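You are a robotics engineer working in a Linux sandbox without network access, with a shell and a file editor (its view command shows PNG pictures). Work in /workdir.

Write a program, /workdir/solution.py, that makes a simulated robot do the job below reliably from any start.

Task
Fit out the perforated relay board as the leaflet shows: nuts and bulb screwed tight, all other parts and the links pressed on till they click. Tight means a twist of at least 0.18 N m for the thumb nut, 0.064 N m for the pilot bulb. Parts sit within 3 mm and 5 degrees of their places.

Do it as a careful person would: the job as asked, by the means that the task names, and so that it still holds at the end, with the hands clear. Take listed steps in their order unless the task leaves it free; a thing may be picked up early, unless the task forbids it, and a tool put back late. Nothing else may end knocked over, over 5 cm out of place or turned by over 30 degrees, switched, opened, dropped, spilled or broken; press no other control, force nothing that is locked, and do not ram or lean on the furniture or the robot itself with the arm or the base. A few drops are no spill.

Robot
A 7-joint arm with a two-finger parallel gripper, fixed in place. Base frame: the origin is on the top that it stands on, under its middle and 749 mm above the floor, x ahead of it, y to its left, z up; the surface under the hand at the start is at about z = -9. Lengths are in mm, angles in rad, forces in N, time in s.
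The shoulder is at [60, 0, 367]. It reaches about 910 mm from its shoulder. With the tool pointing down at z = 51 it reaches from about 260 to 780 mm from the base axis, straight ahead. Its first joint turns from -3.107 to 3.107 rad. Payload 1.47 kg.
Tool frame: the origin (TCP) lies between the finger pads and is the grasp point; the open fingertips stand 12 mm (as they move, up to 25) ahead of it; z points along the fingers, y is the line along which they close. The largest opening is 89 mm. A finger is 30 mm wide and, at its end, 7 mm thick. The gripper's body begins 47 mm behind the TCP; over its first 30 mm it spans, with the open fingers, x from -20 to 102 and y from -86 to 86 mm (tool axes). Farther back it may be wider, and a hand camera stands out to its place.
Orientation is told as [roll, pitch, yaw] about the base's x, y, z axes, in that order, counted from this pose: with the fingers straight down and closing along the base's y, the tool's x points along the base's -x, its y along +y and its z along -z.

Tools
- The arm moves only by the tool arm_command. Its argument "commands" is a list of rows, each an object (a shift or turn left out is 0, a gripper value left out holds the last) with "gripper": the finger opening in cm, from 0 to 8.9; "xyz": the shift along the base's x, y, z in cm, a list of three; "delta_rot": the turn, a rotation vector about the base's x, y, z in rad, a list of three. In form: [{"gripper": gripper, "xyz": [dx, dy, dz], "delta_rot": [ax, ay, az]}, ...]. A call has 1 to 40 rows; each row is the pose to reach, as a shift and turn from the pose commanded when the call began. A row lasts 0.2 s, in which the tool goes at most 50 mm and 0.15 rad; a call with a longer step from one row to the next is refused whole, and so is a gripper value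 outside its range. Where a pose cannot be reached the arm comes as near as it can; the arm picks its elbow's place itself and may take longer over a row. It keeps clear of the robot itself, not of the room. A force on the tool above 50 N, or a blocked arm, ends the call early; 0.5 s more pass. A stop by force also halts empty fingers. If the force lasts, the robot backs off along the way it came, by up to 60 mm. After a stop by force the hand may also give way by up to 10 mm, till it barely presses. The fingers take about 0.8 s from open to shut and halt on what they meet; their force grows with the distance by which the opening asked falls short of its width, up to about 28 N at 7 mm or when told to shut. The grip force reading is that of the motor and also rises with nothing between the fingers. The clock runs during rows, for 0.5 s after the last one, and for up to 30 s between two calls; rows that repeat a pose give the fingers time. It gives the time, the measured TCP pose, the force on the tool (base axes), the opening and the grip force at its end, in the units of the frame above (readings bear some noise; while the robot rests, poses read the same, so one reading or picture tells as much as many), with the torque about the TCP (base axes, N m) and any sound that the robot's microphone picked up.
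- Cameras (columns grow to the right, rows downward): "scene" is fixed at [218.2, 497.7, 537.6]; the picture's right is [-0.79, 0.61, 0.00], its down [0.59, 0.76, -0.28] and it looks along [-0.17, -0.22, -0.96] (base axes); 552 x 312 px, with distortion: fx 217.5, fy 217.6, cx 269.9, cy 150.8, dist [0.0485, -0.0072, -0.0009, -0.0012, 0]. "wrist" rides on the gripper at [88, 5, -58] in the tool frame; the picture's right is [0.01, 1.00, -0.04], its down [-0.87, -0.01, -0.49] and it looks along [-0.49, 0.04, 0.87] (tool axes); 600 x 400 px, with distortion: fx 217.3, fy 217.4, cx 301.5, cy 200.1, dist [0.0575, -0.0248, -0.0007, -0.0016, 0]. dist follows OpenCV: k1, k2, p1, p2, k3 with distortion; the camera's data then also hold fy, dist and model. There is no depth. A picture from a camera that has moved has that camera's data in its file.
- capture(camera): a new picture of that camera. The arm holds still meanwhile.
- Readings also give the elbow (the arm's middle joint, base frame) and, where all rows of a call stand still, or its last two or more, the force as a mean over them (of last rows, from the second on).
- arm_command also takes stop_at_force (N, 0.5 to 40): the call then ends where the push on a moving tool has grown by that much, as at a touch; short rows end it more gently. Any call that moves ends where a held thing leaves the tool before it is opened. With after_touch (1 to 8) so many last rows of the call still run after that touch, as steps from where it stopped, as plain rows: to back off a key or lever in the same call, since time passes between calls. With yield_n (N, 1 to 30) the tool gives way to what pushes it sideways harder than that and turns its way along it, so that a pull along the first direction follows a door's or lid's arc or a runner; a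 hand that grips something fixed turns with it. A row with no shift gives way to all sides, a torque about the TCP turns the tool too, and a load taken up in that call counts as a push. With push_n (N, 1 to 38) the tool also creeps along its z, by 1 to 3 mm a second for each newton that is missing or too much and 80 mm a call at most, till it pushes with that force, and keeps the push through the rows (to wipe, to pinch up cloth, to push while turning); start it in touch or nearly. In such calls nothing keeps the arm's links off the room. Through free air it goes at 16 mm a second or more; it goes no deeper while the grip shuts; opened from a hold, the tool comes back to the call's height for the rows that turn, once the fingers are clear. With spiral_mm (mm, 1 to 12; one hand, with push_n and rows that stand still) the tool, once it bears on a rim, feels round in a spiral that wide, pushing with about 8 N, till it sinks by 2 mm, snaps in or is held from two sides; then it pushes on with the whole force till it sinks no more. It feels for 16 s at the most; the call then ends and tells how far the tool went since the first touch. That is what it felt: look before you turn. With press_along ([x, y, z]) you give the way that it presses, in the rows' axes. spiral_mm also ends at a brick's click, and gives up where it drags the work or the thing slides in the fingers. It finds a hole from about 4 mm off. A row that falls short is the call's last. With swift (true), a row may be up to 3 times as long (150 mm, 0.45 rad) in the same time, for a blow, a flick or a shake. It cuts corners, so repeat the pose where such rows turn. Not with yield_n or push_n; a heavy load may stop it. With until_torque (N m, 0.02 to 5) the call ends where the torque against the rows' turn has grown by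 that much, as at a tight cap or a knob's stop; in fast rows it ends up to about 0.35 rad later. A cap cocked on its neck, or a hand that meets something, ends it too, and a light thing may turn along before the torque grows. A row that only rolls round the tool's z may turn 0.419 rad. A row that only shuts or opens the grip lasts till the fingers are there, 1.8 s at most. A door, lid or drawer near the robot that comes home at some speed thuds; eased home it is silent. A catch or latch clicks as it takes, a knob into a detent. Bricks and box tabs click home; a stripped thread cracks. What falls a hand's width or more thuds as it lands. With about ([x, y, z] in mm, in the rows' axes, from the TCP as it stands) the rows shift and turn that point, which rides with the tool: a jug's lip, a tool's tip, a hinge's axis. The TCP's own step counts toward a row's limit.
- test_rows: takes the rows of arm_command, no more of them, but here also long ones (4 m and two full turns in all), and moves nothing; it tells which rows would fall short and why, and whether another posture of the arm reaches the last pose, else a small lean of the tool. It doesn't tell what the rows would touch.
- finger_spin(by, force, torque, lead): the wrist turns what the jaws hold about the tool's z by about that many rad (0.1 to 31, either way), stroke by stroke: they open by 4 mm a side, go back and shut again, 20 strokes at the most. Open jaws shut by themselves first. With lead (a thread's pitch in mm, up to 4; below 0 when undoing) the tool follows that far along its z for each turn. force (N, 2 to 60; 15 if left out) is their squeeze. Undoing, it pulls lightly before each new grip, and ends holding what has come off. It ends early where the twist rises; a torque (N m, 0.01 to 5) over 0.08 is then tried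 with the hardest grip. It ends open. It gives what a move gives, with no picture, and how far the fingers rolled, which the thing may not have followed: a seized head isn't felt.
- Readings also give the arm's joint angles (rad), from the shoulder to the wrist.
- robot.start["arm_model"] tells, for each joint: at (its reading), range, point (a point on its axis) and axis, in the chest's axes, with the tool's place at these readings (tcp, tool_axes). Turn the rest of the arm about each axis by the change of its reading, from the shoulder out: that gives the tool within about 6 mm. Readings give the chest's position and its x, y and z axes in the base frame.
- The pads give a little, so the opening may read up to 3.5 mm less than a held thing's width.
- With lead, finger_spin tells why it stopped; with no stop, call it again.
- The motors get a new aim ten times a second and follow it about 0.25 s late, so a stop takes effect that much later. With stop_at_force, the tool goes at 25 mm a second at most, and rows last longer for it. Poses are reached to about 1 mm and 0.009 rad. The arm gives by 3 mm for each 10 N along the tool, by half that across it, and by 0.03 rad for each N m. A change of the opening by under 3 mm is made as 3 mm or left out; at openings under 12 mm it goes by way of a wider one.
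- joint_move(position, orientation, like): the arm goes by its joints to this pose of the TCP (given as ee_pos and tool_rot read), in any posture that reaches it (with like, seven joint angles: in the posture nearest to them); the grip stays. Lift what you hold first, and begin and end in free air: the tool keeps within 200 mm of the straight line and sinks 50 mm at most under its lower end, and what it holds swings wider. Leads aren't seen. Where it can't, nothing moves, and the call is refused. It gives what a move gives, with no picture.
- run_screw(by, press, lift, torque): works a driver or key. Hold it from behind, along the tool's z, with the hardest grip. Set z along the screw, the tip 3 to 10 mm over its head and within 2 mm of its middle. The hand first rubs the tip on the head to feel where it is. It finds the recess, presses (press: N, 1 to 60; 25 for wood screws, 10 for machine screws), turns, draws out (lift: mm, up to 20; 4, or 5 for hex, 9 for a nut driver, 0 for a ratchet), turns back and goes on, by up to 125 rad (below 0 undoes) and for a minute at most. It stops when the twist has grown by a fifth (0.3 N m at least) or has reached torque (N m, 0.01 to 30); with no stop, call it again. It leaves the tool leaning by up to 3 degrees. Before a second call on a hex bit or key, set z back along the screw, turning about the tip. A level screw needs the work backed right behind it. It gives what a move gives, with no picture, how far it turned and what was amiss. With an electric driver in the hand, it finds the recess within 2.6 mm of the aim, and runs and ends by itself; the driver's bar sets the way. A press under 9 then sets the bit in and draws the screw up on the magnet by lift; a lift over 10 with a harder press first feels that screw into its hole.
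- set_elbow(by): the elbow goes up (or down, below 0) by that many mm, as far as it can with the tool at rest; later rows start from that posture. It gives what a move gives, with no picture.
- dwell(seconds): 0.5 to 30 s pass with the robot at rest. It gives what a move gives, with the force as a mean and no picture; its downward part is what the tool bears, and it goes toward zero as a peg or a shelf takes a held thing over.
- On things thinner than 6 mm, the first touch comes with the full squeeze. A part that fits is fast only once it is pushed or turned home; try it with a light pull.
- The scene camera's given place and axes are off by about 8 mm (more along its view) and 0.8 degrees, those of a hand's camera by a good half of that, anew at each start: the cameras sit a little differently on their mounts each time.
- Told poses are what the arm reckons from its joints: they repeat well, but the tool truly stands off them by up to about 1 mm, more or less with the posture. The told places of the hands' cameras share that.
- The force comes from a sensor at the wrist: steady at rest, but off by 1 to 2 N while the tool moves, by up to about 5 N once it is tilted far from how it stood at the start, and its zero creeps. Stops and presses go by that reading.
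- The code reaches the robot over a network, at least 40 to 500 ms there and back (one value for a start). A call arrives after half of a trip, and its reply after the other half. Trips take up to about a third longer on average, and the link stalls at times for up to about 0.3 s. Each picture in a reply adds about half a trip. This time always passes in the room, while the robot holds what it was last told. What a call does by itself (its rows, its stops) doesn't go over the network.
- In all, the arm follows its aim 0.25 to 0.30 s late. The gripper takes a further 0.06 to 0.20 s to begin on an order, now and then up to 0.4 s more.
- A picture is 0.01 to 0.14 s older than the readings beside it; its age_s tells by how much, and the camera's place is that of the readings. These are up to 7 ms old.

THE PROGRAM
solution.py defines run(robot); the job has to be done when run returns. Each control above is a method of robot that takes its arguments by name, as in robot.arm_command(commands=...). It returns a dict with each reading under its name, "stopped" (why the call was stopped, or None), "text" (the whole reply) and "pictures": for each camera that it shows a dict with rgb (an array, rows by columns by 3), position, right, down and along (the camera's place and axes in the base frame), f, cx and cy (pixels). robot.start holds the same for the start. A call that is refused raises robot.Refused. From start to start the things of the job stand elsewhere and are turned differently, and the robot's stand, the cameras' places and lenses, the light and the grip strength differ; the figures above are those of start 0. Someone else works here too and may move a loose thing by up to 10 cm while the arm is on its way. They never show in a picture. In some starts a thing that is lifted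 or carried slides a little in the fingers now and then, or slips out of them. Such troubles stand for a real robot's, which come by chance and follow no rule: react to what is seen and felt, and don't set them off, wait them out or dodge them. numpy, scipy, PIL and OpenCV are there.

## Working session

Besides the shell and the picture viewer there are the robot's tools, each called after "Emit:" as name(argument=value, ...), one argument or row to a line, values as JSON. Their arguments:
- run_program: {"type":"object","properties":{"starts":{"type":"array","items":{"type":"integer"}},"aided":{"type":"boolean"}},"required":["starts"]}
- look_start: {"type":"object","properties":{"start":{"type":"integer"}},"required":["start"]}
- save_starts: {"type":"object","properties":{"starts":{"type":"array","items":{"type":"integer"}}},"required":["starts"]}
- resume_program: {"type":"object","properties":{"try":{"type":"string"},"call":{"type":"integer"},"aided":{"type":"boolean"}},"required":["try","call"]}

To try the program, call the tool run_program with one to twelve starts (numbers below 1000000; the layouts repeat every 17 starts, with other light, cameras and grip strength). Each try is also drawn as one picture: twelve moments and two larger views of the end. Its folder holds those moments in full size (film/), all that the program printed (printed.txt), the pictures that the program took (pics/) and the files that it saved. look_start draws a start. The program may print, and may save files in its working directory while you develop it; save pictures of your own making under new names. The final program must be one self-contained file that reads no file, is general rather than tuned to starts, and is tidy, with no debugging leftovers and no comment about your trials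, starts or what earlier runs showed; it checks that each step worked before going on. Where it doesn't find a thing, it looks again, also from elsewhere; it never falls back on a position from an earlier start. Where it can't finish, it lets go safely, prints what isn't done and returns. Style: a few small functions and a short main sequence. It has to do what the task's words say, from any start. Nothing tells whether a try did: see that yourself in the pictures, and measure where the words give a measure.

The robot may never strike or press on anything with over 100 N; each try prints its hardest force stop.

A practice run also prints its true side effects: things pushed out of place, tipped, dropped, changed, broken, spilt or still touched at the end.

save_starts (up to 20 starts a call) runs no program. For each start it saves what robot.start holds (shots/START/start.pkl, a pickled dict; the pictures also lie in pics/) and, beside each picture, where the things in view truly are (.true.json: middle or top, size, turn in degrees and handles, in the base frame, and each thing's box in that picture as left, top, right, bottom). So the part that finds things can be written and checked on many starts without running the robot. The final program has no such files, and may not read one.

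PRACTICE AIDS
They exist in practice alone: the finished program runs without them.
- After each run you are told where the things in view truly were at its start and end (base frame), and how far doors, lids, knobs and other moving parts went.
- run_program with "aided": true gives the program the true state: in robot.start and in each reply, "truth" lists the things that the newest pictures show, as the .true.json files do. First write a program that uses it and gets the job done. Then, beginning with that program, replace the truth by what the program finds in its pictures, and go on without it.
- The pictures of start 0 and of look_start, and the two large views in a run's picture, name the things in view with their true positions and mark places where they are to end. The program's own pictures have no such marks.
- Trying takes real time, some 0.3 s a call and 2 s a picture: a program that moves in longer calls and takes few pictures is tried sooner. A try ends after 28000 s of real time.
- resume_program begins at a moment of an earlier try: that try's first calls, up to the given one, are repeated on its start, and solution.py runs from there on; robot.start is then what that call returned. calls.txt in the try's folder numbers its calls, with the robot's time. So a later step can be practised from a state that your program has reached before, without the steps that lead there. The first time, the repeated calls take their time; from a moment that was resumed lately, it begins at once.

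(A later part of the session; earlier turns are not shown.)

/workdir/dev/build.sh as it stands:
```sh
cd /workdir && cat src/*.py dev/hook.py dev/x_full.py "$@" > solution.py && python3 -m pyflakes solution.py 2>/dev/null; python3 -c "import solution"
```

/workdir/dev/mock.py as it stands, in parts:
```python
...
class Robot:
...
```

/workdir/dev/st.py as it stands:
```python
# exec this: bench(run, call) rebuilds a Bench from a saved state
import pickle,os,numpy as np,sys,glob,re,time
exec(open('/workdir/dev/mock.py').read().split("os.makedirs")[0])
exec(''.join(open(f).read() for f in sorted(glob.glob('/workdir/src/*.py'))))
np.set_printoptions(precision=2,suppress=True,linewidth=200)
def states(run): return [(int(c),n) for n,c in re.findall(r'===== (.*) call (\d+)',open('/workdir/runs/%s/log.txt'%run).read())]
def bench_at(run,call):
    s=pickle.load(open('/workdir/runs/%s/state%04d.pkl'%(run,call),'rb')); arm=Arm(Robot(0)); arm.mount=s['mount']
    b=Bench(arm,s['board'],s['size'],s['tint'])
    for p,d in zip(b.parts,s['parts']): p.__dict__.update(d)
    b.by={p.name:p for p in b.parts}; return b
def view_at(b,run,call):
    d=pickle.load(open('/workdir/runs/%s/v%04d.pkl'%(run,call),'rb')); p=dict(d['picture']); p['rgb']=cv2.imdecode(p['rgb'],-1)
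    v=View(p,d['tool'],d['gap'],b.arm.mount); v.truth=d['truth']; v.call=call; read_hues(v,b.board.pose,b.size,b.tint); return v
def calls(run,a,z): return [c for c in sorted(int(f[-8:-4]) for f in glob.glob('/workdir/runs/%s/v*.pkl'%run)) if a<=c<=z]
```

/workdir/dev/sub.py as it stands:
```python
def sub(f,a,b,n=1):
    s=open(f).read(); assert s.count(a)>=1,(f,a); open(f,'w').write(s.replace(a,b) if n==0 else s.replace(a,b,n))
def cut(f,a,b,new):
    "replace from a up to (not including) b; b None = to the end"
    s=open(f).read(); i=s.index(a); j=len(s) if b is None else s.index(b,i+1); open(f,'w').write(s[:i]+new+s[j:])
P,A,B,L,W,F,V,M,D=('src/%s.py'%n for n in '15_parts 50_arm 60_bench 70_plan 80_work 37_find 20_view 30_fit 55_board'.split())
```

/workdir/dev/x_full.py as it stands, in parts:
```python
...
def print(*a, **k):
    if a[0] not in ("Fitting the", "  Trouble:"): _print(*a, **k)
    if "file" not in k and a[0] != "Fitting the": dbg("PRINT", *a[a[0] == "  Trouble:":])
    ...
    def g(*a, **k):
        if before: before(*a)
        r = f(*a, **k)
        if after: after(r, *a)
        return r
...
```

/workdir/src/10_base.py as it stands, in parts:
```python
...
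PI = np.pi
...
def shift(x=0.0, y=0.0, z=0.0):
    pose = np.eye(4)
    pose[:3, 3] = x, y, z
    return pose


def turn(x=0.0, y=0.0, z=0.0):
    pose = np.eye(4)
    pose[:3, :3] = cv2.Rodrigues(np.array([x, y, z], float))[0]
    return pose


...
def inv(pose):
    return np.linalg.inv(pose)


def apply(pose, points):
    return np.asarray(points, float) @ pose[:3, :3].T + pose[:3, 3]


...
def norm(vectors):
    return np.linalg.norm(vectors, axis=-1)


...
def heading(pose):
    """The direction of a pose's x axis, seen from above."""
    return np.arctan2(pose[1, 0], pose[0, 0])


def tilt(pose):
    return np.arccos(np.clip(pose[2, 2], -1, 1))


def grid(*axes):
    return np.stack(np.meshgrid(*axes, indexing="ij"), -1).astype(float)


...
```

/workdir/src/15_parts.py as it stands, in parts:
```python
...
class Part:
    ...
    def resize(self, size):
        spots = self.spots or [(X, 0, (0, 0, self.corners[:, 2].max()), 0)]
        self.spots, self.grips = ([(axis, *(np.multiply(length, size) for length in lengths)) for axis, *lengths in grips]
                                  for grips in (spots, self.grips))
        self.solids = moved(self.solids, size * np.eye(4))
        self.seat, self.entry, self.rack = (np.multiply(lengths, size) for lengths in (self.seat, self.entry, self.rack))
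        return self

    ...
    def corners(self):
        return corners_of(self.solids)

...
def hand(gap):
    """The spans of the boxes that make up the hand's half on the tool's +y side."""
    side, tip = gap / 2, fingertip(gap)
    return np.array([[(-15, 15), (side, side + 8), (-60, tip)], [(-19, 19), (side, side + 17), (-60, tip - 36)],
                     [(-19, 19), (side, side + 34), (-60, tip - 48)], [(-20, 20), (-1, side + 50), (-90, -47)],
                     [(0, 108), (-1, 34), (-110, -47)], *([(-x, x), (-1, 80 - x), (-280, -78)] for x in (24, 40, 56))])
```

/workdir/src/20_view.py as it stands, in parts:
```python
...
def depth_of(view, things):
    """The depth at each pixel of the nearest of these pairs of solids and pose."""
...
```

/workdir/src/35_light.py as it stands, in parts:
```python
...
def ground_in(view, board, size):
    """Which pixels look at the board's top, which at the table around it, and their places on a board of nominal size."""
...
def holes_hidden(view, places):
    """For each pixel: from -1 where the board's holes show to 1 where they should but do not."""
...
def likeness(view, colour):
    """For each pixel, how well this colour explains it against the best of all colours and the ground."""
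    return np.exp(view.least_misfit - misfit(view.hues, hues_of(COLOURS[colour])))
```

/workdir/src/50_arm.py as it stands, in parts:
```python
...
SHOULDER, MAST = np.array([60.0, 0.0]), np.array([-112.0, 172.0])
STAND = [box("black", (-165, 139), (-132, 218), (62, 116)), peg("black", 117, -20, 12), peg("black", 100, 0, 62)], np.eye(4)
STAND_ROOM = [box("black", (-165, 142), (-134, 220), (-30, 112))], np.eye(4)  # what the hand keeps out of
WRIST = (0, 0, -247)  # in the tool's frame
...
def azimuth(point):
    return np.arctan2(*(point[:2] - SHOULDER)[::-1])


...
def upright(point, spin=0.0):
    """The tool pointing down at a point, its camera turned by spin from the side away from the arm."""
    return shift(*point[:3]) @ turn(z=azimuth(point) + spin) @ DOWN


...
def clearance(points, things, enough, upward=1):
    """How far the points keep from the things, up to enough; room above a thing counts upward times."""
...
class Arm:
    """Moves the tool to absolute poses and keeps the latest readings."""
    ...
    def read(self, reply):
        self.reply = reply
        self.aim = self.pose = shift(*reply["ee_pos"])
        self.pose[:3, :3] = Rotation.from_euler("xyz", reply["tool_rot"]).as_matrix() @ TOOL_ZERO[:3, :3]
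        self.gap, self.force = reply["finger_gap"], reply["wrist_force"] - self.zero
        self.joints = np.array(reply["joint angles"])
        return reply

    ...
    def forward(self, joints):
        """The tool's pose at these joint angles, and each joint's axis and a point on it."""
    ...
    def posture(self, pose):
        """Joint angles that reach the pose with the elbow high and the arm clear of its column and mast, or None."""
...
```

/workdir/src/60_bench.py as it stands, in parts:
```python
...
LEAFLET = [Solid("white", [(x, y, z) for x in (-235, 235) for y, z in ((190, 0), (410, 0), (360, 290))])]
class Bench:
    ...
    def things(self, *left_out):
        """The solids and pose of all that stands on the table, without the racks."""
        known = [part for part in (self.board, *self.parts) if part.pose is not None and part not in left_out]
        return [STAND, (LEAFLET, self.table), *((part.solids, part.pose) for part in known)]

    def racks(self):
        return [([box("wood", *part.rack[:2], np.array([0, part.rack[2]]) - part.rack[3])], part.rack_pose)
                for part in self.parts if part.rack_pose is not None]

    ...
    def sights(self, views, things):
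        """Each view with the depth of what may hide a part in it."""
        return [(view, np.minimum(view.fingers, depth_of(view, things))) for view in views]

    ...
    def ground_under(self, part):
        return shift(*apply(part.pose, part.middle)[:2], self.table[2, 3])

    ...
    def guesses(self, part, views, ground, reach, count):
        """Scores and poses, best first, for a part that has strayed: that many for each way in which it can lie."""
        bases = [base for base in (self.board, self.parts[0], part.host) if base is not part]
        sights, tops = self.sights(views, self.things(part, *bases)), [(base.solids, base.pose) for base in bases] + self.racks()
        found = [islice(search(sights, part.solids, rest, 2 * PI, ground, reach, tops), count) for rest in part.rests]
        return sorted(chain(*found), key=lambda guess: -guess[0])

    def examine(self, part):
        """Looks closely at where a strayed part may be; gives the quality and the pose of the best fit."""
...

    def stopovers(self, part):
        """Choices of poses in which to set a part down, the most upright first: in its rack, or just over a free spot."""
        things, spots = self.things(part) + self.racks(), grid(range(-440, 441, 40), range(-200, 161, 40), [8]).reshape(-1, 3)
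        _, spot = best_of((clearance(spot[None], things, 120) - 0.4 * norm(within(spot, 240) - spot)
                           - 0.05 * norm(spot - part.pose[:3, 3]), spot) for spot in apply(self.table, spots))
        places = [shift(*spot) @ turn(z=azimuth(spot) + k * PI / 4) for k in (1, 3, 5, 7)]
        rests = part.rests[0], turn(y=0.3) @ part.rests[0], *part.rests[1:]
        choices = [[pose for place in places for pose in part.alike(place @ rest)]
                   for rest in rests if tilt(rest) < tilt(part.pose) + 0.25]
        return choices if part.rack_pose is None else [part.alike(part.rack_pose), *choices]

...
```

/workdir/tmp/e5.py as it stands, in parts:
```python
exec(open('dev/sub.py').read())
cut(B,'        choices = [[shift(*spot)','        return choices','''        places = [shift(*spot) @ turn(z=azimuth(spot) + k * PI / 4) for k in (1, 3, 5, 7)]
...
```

```bash
cd /workdir && cat > tmp/e6.py <<'EOF'
exec(open('dev/sub.py').read())
sub(B,'return [STAND, (LEAFLET','return [(LEAFLET')
sub(B,'depth_of(view, things))) for','depth_of(view, [STAND, *things]))) for')
sub(A,'(-30, 112)','(-30, 106)')
EOF
python3 tmp/e6.py; (timeout 550 python3 tmp/v2.py 1 "left nut" "grey relay" "red cover" "green link" "yellow link" > /tmp/a.txt 2>&1 & timeout 550 python3 tmp/v2.py 1 "grey block" breaker lampholder "fuse carrier" > /tmp/b.txt 2>&1; wait); cat /tmp/a.txt /tmp/b.txt | sed "s/'//g; s/lean //g"
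```

```text
left nut 54 [w25 18 36 o0 d2.2 ->0 1s, w25 0 0 o0 d4.5 ->seat 0s]
left nut 90 [w25 0 36 o-4 d4.5 ->54 23s, w25 30 24 o-0 d4.5 ->0 0s, w25 0 0 o0 d4.5 ->seat 0s]
left nut 180 [w25 54 36 o-13 d0.0 ->90 6s, w25 54 36 o-4 d2.2 ->0 1s, w25 0 0 o0 d4.5 ->seat 0s]
grey relay 76 [w45 40 36 o0 d14.9 ->0 0s, w45 0 0 o-0 d14.9 ->seat 0s]
grey relay 90 [w61 0 0 o0 d9.9 ->90 6s, w61 30 60 o-4 d5.0 ->seat 8s]
grey relay 90 [w61 0 0 o0 d9.9 ->90 3s, w61 0 0 o0 d9.9 ->90 5s, w61 0 0 o0 d9.9 ->90 5s]
grey relay 90 [w45 24 67 o0 d7.4 ->17 27s, w45 17 0 o-0 d14.9 ->seat 3s]
grey relay 117 [w45 3 30 o-4 d14.9 ->90 2s, w45 24 67 o0 d7.4 ->17 19s, w45 17 0 o-0 d14.9 ->seat 3s]
grey relay 132 [w45 18 38 o0 d14.9 ->76 1s, w45 46 30 o-13 d-0.0 ->0 12s, w45 0 0 o-0 d14.9 ->seat 0s]
grey relay 165 [w45 39 36 o0 d7.4 ->90 14s, w45 24 67 o0 d7.4 ->17 19s, w45 17 0 o-0 d14.9 ->seat 3s]
red cover 90 [w16 0 0 o0 d3.5 ->90 39s, w16 12 61 o-8 d1.7 ->17 29s, w16 11 6 o-0 d-0.0 ->seat 3s]
red cover 180 [w16 60 30 o-13 d0.0 ->90 17s, w16 12 61 o-8 d1.7 ->17 28s, w16 11 6 o-0 d-0.0 ->seat 3s]
yellow link 90 [w14 48 43 o-13 d-0.0 ->1 1s, w14 1 1 o0 d4.0 ->seat 0s]
green link 90 [w20 54 36 o-13 d0.0 ->0 1s, w20 0 1 o8 d0.0 ->seat 3s]
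grey block 90 [w48 24 66 o0 d-0.0 ->0 1s, w48 0 0 o0 d7.9 ->seat 0s]
grey block 90 [w15 24 66 o11 d15.9 ->0 4s, w48 0 0 o0 d7.9 ->seat 0s]
grey block 116 [w15 14 12 o0 d7.9 ->90 4s, w15 42 48 o0 d15.9 ->0 0s, w48 0 0 o0 d7.9 ->seat 0s]
grey block 180 [w48 24 66 o-4 d7.9 ->90 5s, w48 36 54 o8 d0.0 ->0 1s, w48 0 0 o0 d7.9 ->seat 0s]
breaker 90 [w66 0 0 o-8 d11.9 ->90 3s, w66 54 36 o-4 d6.0 ->0 1s, w33 0 0 o4 d6.0 ->seat 3s]
breaker 90 [w66 0 0 o0 d0.0 ->90 2s, w66 36 37 o-4 d6.0 ->17 3s, w33 17 0 o4 d6.0 ->seat 6s]
breaker 90 [w33 36 54 o0 d11.9 ->0 1s, w33 0 0 o4 d6.0 ->seat 7s]
breaker 90 [w33 0 0 o0 d11.9 ->90 3s, w33 0 0 o0 d11.9 ->90 7s, w33 0 0 o0 d11.9 ->90 7s]
breaker 133 [NONE]
breaker 133 [NONE]
breaker 166 [w33 34 42 o0 d0.0 ->90 2s, w33 36 54 o0 d11.9 ->0 1s, w33 0 0 o4 d6.0 ->seat 3s]
lampholder 114 [w46 36 61 o-4 d3.0 ->17 6s, w25 14 6 o0 d6.9 ->seat 2s]
lampholder 128 [w46 36 12 o-4 d3.0 ->114 3s, w46 60 37 o0 d3.0 ->17 7s, w25 14 6 o0 d6.9 ->seat 2s]
lampholder 180 [w46 30 36 o-0 d3.0 ->114 1s, w46 60 37 o0 d3.0 ->17 7s, w25 14 6 o0 d6.9 ->seat 1s]
fuse carrier 37 [w19 19 17 o-4 d6.0 ->1 1s, w19 5 6 o-0 d6.0 ->seat 0s]
fuse carrier 90 [w36 24 67 o-4 d-0.0 ->1 3s, w19 5 6 o-0 d6.0 ->seat 0s]
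fuse carrier 90 [w19 24 65 o-8 d6.0 ->1 6s, w19 5 6 o-0 d6.0 ->seat 0s]
fuse carrier 180 [w36 54 36 o-11 d0.0 ->90 2s, w36 66 23 o-8 d0.0 ->1 4s, w19 5 6 o-0 d6.0 ->seat 0s]
```

```bash
cd /workdir && cat > tmp/v4.py <<'EOF'
exec(open('/workdir/dev/st.py').read())
arm=Arm(Robot(0)); print(np.array(arm.model['range']).T)
print(arm.forward(arm.posture(upright(np.array([450,0,30.]))))[2])
for cam in (1,-1):
  print('camera', 'up' if cam>0 else 'down', ' columns: fingers point at 0(outward),30..180 ; max lean')
  for r in (250,300,350,400,450,500,550,600,700):
    row=[]
    for d in np.radians(range(0,181,30)):
        ok=[l for l in range(0,73,6) if arm.posture(upright(np.array([60+r,0,20.]),d if cam>0 else d-PI)@turn(y=cam*np.radians(l))) is not None]
        row.append(max(ok,default=-1))
    print(r,row)
t=upright(np.array([500,0,20.]))@turn(y=.5); print(t[:3,2],t[:3,0])
EOF
python3 tmp/v4.py
```

```text
[[-3.05 -2.02 -3.05 -0.05 -3.05 -1.66 -3.05]
 [ 3.05  2.06  3.05  3.16  3.05  3.11  3.05]]
[[ 59.9    0.   367.2 ]
 [ 59.9    0.   367.2 ]
 [195.97  -0.01 626.78]
 [242.46  -0.01 602.35]
 [374.07   0.01 276.81]
 [374.07   0.01 276.81]
 [450.04   0.04 179.78]]
camera up  columns: fingers point at 0(outward),30..180 ; max lean
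250 [6, 6, 72, 72, 72, 72, 72]
300 [18, 24, 72, 72, 72, 72, 72]
350 [30, 42, 72, 72, 72, 72, 72]
400 [42, 72, 72, 72, 72, 72, 72]
450 [66, 72, 72, 72, 72, 66, 60]
500 [72, 72, 72, 72, 72, 54, 48]
550 [72, 72, 72, 72, 54, 42, 36]
600 [72, 72, 72, 72, 42, 24, 24]
700 [72, 72, 72, 30, 6, 0, 0]
camera down  columns: fingers point at 0(outward),30..180 ; max lean
250 [6, 6, 72, 72, 72, 72, 72]
300 [18, 24, 72, 72, 72, 72, 72]
350 [30, 42, 72, 72, 72, 72, 72]
400 [42, 72, 72, 72, 72, 72, 72]
450 [66, 72, 72, 72, 72, 66, 60]
500 [72, 72, 72, 72, 72, 54, 48]
550 [72, 72, 72, 72, 54, 36, 36]
600 [72, 72, 72, 72, 42, 24, 24]
700 [72, 72, 72, 30, 6, 0, 0]
[ 0.48 -0.   -0.88] [0.88 0.   0.48]
```

```bash
cd /workdir && cat > tmp/v5.py <<'EOF'
exec(open('/workdir/dev/st.py').read())
for n in (52,53,54,55,56,57,59,60,61,64,65,66):
    run='019_start%d'%n; st=states(run); out=[]
    for call,name in st[1:2]+st[5:6]:
        b=bench_at(run,call); p=b.by[name]; s=apply(b.stopovers(p)[-1][0],p.middle); s[2]=b.table[2,3]+8
        out.append((apply(inv(b.table),s)[:2].round().tolist(),round(norm(s[:2]-SHOULDER)),round(float(azimuth(s)),1),round(clearance(s[None],b.things(p)+b.racks(),200))))
    print(n,out)
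EOF
python3 tmp/v5.py
```

```text
52 [([440.0, -200.0], 521, -0.5, 118), ([400.0, -200.0], 482, -0.5, 146)]
53 [([440.0, -200.0], 546, -1.5, 101), ([440.0, -200.0], 546, -1.5, 101)]
54 [([440.0, -200.0], 309, -0.8, 131), ([440.0, -120.0], 337, -0.6, 113)]
55 [([400.0, -200.0], 486, -1.3, 146), ([400.0, -160.0], 491, -1.2, 121)]
56 [([200.0, -200.0], 485, -1.6, 73), ([280.0, -200.0], 565, -1.6, 98)]
57 [([400.0, -200.0], 611, -1.6, 120), ([280.0, -200.0], 491, -1.6, 120)]
59 [([240.0, -200.0], 422, -1.2, 78), ([320.0, -200.0], 502, -1.2, 93)]
60 [([-440.0, -200.0], 426, 1.4, 99), ([440.0, -160.0], 469, -1.4, 101)]
61 [([280.0, -200.0], 595, -1.5, 91), ([280.0, -200.0], 595, -1.5, 89)]
64 [([400.0, -200.0], 508, -1.7, 130), ([360.0, -160.0], 474, -1.6, 128)]
65 [([440.0, -200.0], 459, -1.5, 97), ([440.0, -200.0], 459, -1.5, 97)]
66 [([-280.0, -200.0], 562, 1.4, 107), ([-280.0, -200.0], 562, 1.4, 107)]
```

```bash
cd /workdir && cat > tmp/e7.py <<'EOF'
exec(open('dev/sub.py').read())
cut(B,'    def stopovers(','        places = [shift(*spot)','''    def free_spot(self, part):
        """A point just over the table with room round it, well within reach of a leaning hand."""
        things = self.things(part) + self.racks()
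        spots = apply(self.table, grid(range(-440, 441, 30), range(-190, 141, 30), [8]).reshape(-1, 3))
        return max((spot for spot in spots if azimuth(spot) < 1.4),
                   key=lambda spot: clearance(spot[None], things, 75) + 0.3 * clearance(spot + [(0, 0, 35)], things, 120, 4)
                   - 0.3 * abs(norm(spot[:2] - SHOULDER) - 430) - 0.03 * norm(spot - part.pose[:3, 3]))

    def stopovers(self, part):
        """Choices of poses in which to set a part down, in its rack or on a free spot; the most upright first."""
        spot = self.free_spot(part)
''')
EOF
python3 tmp/e7.py; python3 tmp/v5.py; (timeout 500 python3 tmp/v2.py 1 "left nut" "grey relay" "red cover" > /tmp/a.txt 2>&1 & timeout 500 python3 tmp/v2.py 1 "grey block" breaker > /tmp/b.txt 2>&1; wait); cat /tmp/a.txt /tmp/b.txt | sed "s/'//g; s/lean //g"
```

```text
52 [([340.0, -190.0], 425, -0.4, 63), ([340.0, -160.0], 434, -0.4, 67)]
53 [([340.0, -160.0], 452, -1.4, 66), ([310.0, -130.0], 429, -1.3, 81)]
54 [([430.0, -100.0], 337, -0.5, 79), ([430.0, -130.0], 323, -0.6, 122)]
55 [([340.0, -190.0], 427, -1.3, 111), ([340.0, -190.0], 427, -1.3, 111)]
56 [([160.0, -190.0], 446, -1.5, 63), ([160.0, -190.0], 446, -1.5, 63)]
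57 [([-440.0, 110.0], 421, 0.5, 54), ([220.0, -190.0], 432, -1.6, 73)]
59 [([250.0, -190.0], 434, -1.2, 70), ([250.0, -190.0], 434, -1.2, 70)]
60 [([-440.0, -190.0], 428, 1.3, 94), ([400.0, -160.0], 430, -1.4, 122)]
61 [([70.0, -190.0], 389, -1.4, 64), ([70.0, -190.0], 389, -1.4, 64)]
64 [([340.0, -190.0], 449, -1.6, 73), ([310.0, -130.0], 432, -1.5, 81)]
65 [([430.0, -190.0], 451, -1.4, 83), ([280.0, 50.0], 429, -0.8, 64)]
66 [([-140.0, -190.0], 423, 1.3, 70), ([-140.0, -190.0], 423, 1.3, 70)]
left nut 54 [w25 18 36 o0 d2.2 ->0 2s, w25 0 0 o0 d4.5 ->seat 0s]
left nut 90 [w25 0 36 o-4 d4.5 ->54 23s, w25 30 24 o-0 d4.5 ->0 1s, w25 0 0 o0 d4.5 ->seat 1s]
left nut 180 [w25 54 36 o-13 d0.0 ->90 7s, w25 54 36 o-4 d2.2 ->0 2s, w25 0 0 o0 d4.5 ->seat 1s]
grey relay 76 [w45 40 36 o0 d14.9 ->0 1s, w45 0 0 o-0 d14.9 ->seat 1s]
grey relay 90 [w61 30 43 o-11 d0.0 ->17 4s, w45 17 0 o-0 d14.9 ->seat 1s]
grey relay 90 [w61 0 0 o0 d9.9 ->90 3s, w61 48 42 o-8 d9.9 ->0 1s, w45 0 0 o-0 d14.9 ->seat 1s]
grey relay 90 [w45 24 66 o0 d14.9 ->0 6s, w45 0 0 o-0 d14.9 ->seat 1s]
grey relay 117 [w45 3 30 o-4 d14.9 ->90 2s, w45 42 48 o0 d14.9 ->0 1s, w45 0 0 o-0 d14.9 ->seat 1s]
grey relay 132 [w45 18 38 o0 d14.9 ->76 1s, w45 40 36 o0 d14.9 ->0 1s, w45 0 0 o-0 d14.9 ->seat 1s]
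grey relay 165 [w61 44 48 o8 d-0.0 ->90 2s, w61 48 42 o-8 d9.9 ->0 1s, w45 0 0 o-0 d14.9 ->seat 1s]
red cover 90 [w16 16 67 o0 d0.0 ->17 37s, w16 11 6 o-0 d-0.0 ->seat 3s]
red cover 180 [w16 60 30 o-13 d0.0 ->90 13s, w16 54 36 o-8 d0.0 ->0 3s, w16 0 0 o0 d3.5 ->seat 3s]
grey block 90 [w48 24 66 o0 d-0.0 ->0 1s, w48 0 0 o0 d7.9 ->seat 1s]
grey block 90 [w15 24 66 o11 d15.9 ->0 4s, w48 0 0 o0 d7.9 ->seat 0s]
grey block 116 [w15 14 12 o0 d7.9 ->90 4s, w15 42 48 o0 d15.9 ->0 1s, w48 0 0 o0 d7.9 ->seat 1s]
grey block 180 [w48 24 66 o-4 d7.9 ->90 5s, w48 36 54 o8 d0.0 ->0 1s, w48 0 0 o0 d7.9 ->seat 1s]
breaker 90 [w66 0 0 o-8 d11.9 ->90 3s, w66 54 36 o-4 d6.0 ->0 1s, w33 0 0 o4 d6.0 ->seat 8s]
breaker 90 [w66 0 0 o0 d0.0 ->90 2s, w66 54 36 o-4 d6.0 ->0 1s, w33 0 0 o4 d6.0 ->seat 8s]
breaker 90 [w33 42 48 o-0 d11.9 ->0 1s, w33 0 0 o4 d6.0 ->seat 8s]
breaker 90 [w33 0 0 o0 d11.9 ->90 4s, w33 48 42 o4 d11.9 ->0 1s, w33 0 0 o4 d6.0 ->seat 8s]
breaker 133 [NONE]
breaker 133 [NONE]
breaker 166 [w33 34 42 o0 d0.0 ->90 2s, w33 42 48 o-0 d11.9 ->0 1s, w33 0 0 o4 d6.0 ->seat 3s]
```

```bash
cd /workdir && sed -i 's/range(-190, 141, 30)/range(-250, 141, 30)/' src/60_bench.py; grep -n "capture\|#" runs/019_start53/log.txt | awk -F: '{print $2 $3}' | sed -n '/left the tool/,$p' | head -22 | cut -c1-110 | tr '\n' ';'; echo; grep "capture\|#" runs/019_start66/log.txt | sed -n '/left the tool/,$p' | head -22 | cut -c1-110 | tr '\n' ';'
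```

```text
   # PRINT rail the arm did not get there (the held thing left the tool; the commanded pose is now the measure;   # ===== rail call 90;92 capture ;94 capture ;98 capture ;   # refine rail s0.25 q-0.00 d3.9 terr (-5.6 7.5 8.3 -45.5 0.0) (370.4 -168.2 -1.2);101 capture ;104 capture ;106 capture ;109 capture ;112 capture ;114 capture ;118 capture ;   # refine rail s0.35 q0.34 d2.9 terr (-51.2 -34.2 1.8 1.0 0.0) (414.0 -212.1 5.4);   # plan rail w36 lean 2 0 o0 s4.5;122 capture ;   # shows rail True q0.38 d1.5 (-51.2 -34.2 1.8 1.0 0.0);   # t 3.8 (-0.4 0.4) o0;138 capture ;142 capture ;146 capture ;   # seated rail q0.18 off (inf inf inf) terr (-62.7 0.3 10.0 0.3 4.0);
   # PRINT blue block: the arm did not get there (the held thing left the tool; the commanded pose is now the ;   # ===== blue block call 336;338 capture ;   # shows green block True q0.73 d0.7 (-0.4 -1.2 -0.2 0.2 0.0);340 capture ;342 capture ;344 capture ;347 capture ;350 capture ;   # REFUSED joint_move it found no way there; nothing moved;352 capture ;354 capture ;356 capture ;358 capture ;360 capture ;364 capture ;366 capture ;368 capture ;370 capture ;372 capture ;374 capture ;376 capture ;
```

```bash
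cd /workdir && cat > tmp/v6.py <<'EOF'
exec(open('/workdir/dev/st.py').read())
def go(run,call,name,far,near,tname):
    b=bench_at(run,call); p=b.by[name]; vs=[view_at(b,run,c) for c in far]; t=[t for v in vs for t in v.truth if t['name']==tname][0]; print(t)
    def err(pose): return (t['centre']-apply(pose,(p.corners.min(0)+p.corners.max(0))/2)).round(1), round(np.degrees(tilt(pose))), round(np.degrees(heading(pose)))
    t0=time.time(); g=b.guesses(p,vs,b.ground_under(p),(170,170),3); print(time.time()-t0)
    for s,pose in g[:5]: print('%.2f'%s,*err(pose))
    p.pose=g[0][1]; b.close_ups=lambda part:[view_at(b,run,c) for c in near]
    rf=b.refine
    def r(*a):
        q,pose=rf(*a); print('  %.2f'%q,*err(pose)); return q,pose
    b.refine=r; t0=time.time(); b.examine(p); print(time.time()-t0)
    return b,vs
b,vs=go('019_start53',90,'rail',[101,104,106,109],[112,114,118],'mounting rail')
ims=[]
for v in vs[:2]+[view_at(b,'019_start53',114)]:
    h=holes_hidden(v,ground_in(v,b.board.pose,b.size)[2]); ims.append(np.hstack([v.rgb[...,::-1],np.dstack([128+127*h]*3),np.dstack([255*np.clip(likeness(v,'steel'),0,1)]*3)]))
cv2.imwrite('/tmp/o.png',cv2.resize(np.vstack(ims),None,fx=.7,fy=.7,interpolation=cv2.INTER_AREA))
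go('019_start66',336,'blue block',[347,350,352,354],[356,358,360],'blue terminal block')
EOF
python3 tmp/v6.py
```

```text
{'name': 'mounting rail', 'centre': [378.0, -162.0, 14.0], 'size': [307.0, 36.0, 14.0], 'yaw': -55.0, 'tilt': 0, 'foot_top_z': [7.0, 21.0]}
3.0429670810699463
0.85 [-6.9  8.8 -0.1] 180 -55
0.82 [ 1.1  0.8 -0.1] 0 -56
0.73 [  84.9 -120.1    0.1] 180 126
0.64 [-108.7  136.9   16.1] 180 -49
0.46 [  98.9 -138.1    0.1] 0 126
  0.33 [-3.5  4.8 -0.3] 180 125
  0.52 [-0.   0.4  0.3] 0 -55
  0.33 [-6.8  9.6 -0.4] 180 -55
19.104790687561035
{'name': 'blue terminal block', 'centre': [345.0, -20.0, 1.0], 'size': [15.0, 48.0, 44.0], 'yaw': 168.0, 'tilt': 90, 'foot_top_z': [-6.0, 9.0]}
1.0692853927612305
0.97 [-2.1  0.1 -0.9] 90 165
0.79 [ -6.1  -3.9 -18.3] 116 -150
0.76 [  2.2   3.1 -15.6] 180 -34
0.75 [ -1.8  -1.6 -17.3] 90 149
0.67 [-19.8 -22.9 -15.6] 180 127
  0.72 [-1.4  0.1 -0.6] 90 -115
  0.05 [ -4.1   1.  -11. ] 127 -154
  0.10 [  8.5  13.7 -15.1] 180 -48
  0.01 [ -6.6  17.8 -17.3] 90 111
  0.02 [ -4.2  -3.8 -15.4] 5 142
  0.72 [-1.4  0.1 -0.6] 90 -118
7.596847057342529[ WARN:0@23.410] global loadsave.cpp:1063 imwrite_ Unsupported depth image for selected encoder is fallbacked to CV_8U.
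```

View /tmp/o.png

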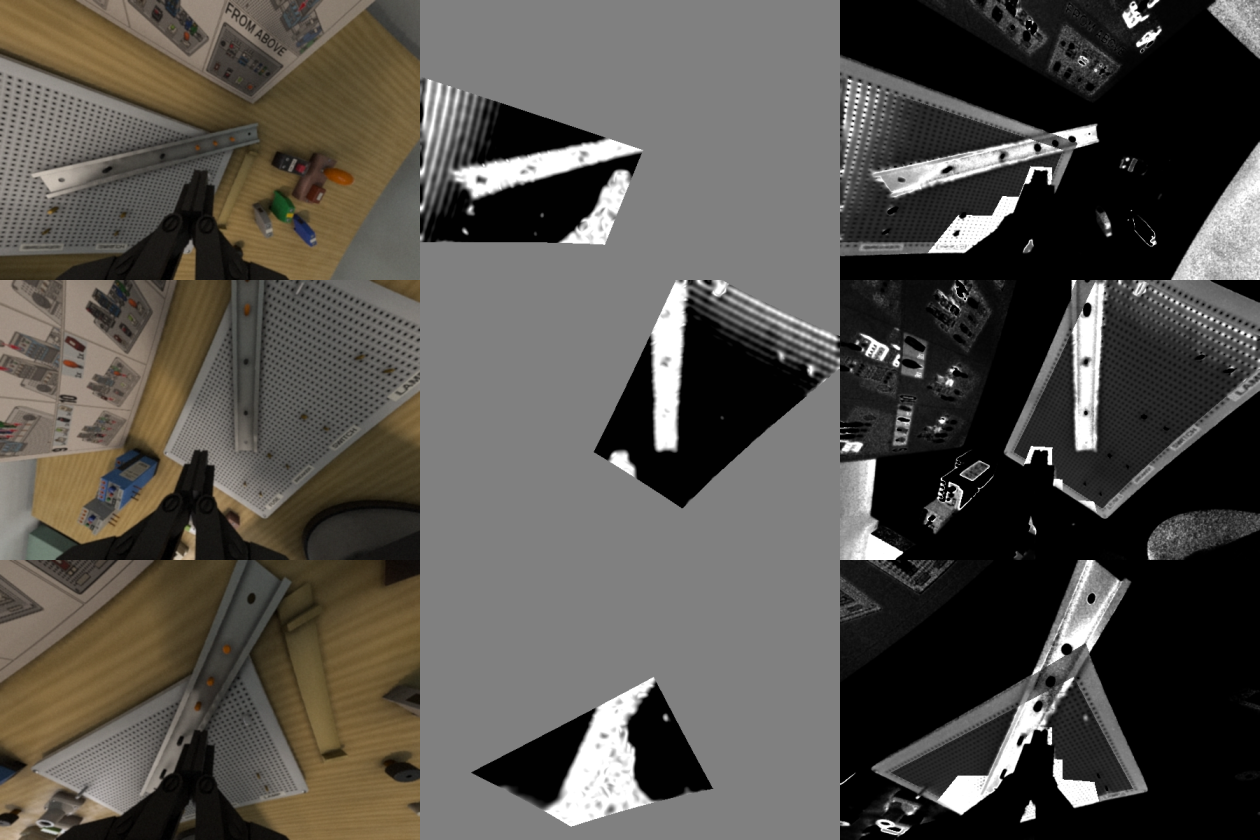

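```bash
cd /workdir && bash dev/build.sh && python3 tmp/t12.py 32 && bash dev/build.sh dev/x_drop.py
```

```text
[]
32 67.59522700309753 [733] [267, np.float64(443.7176403645083)]
```

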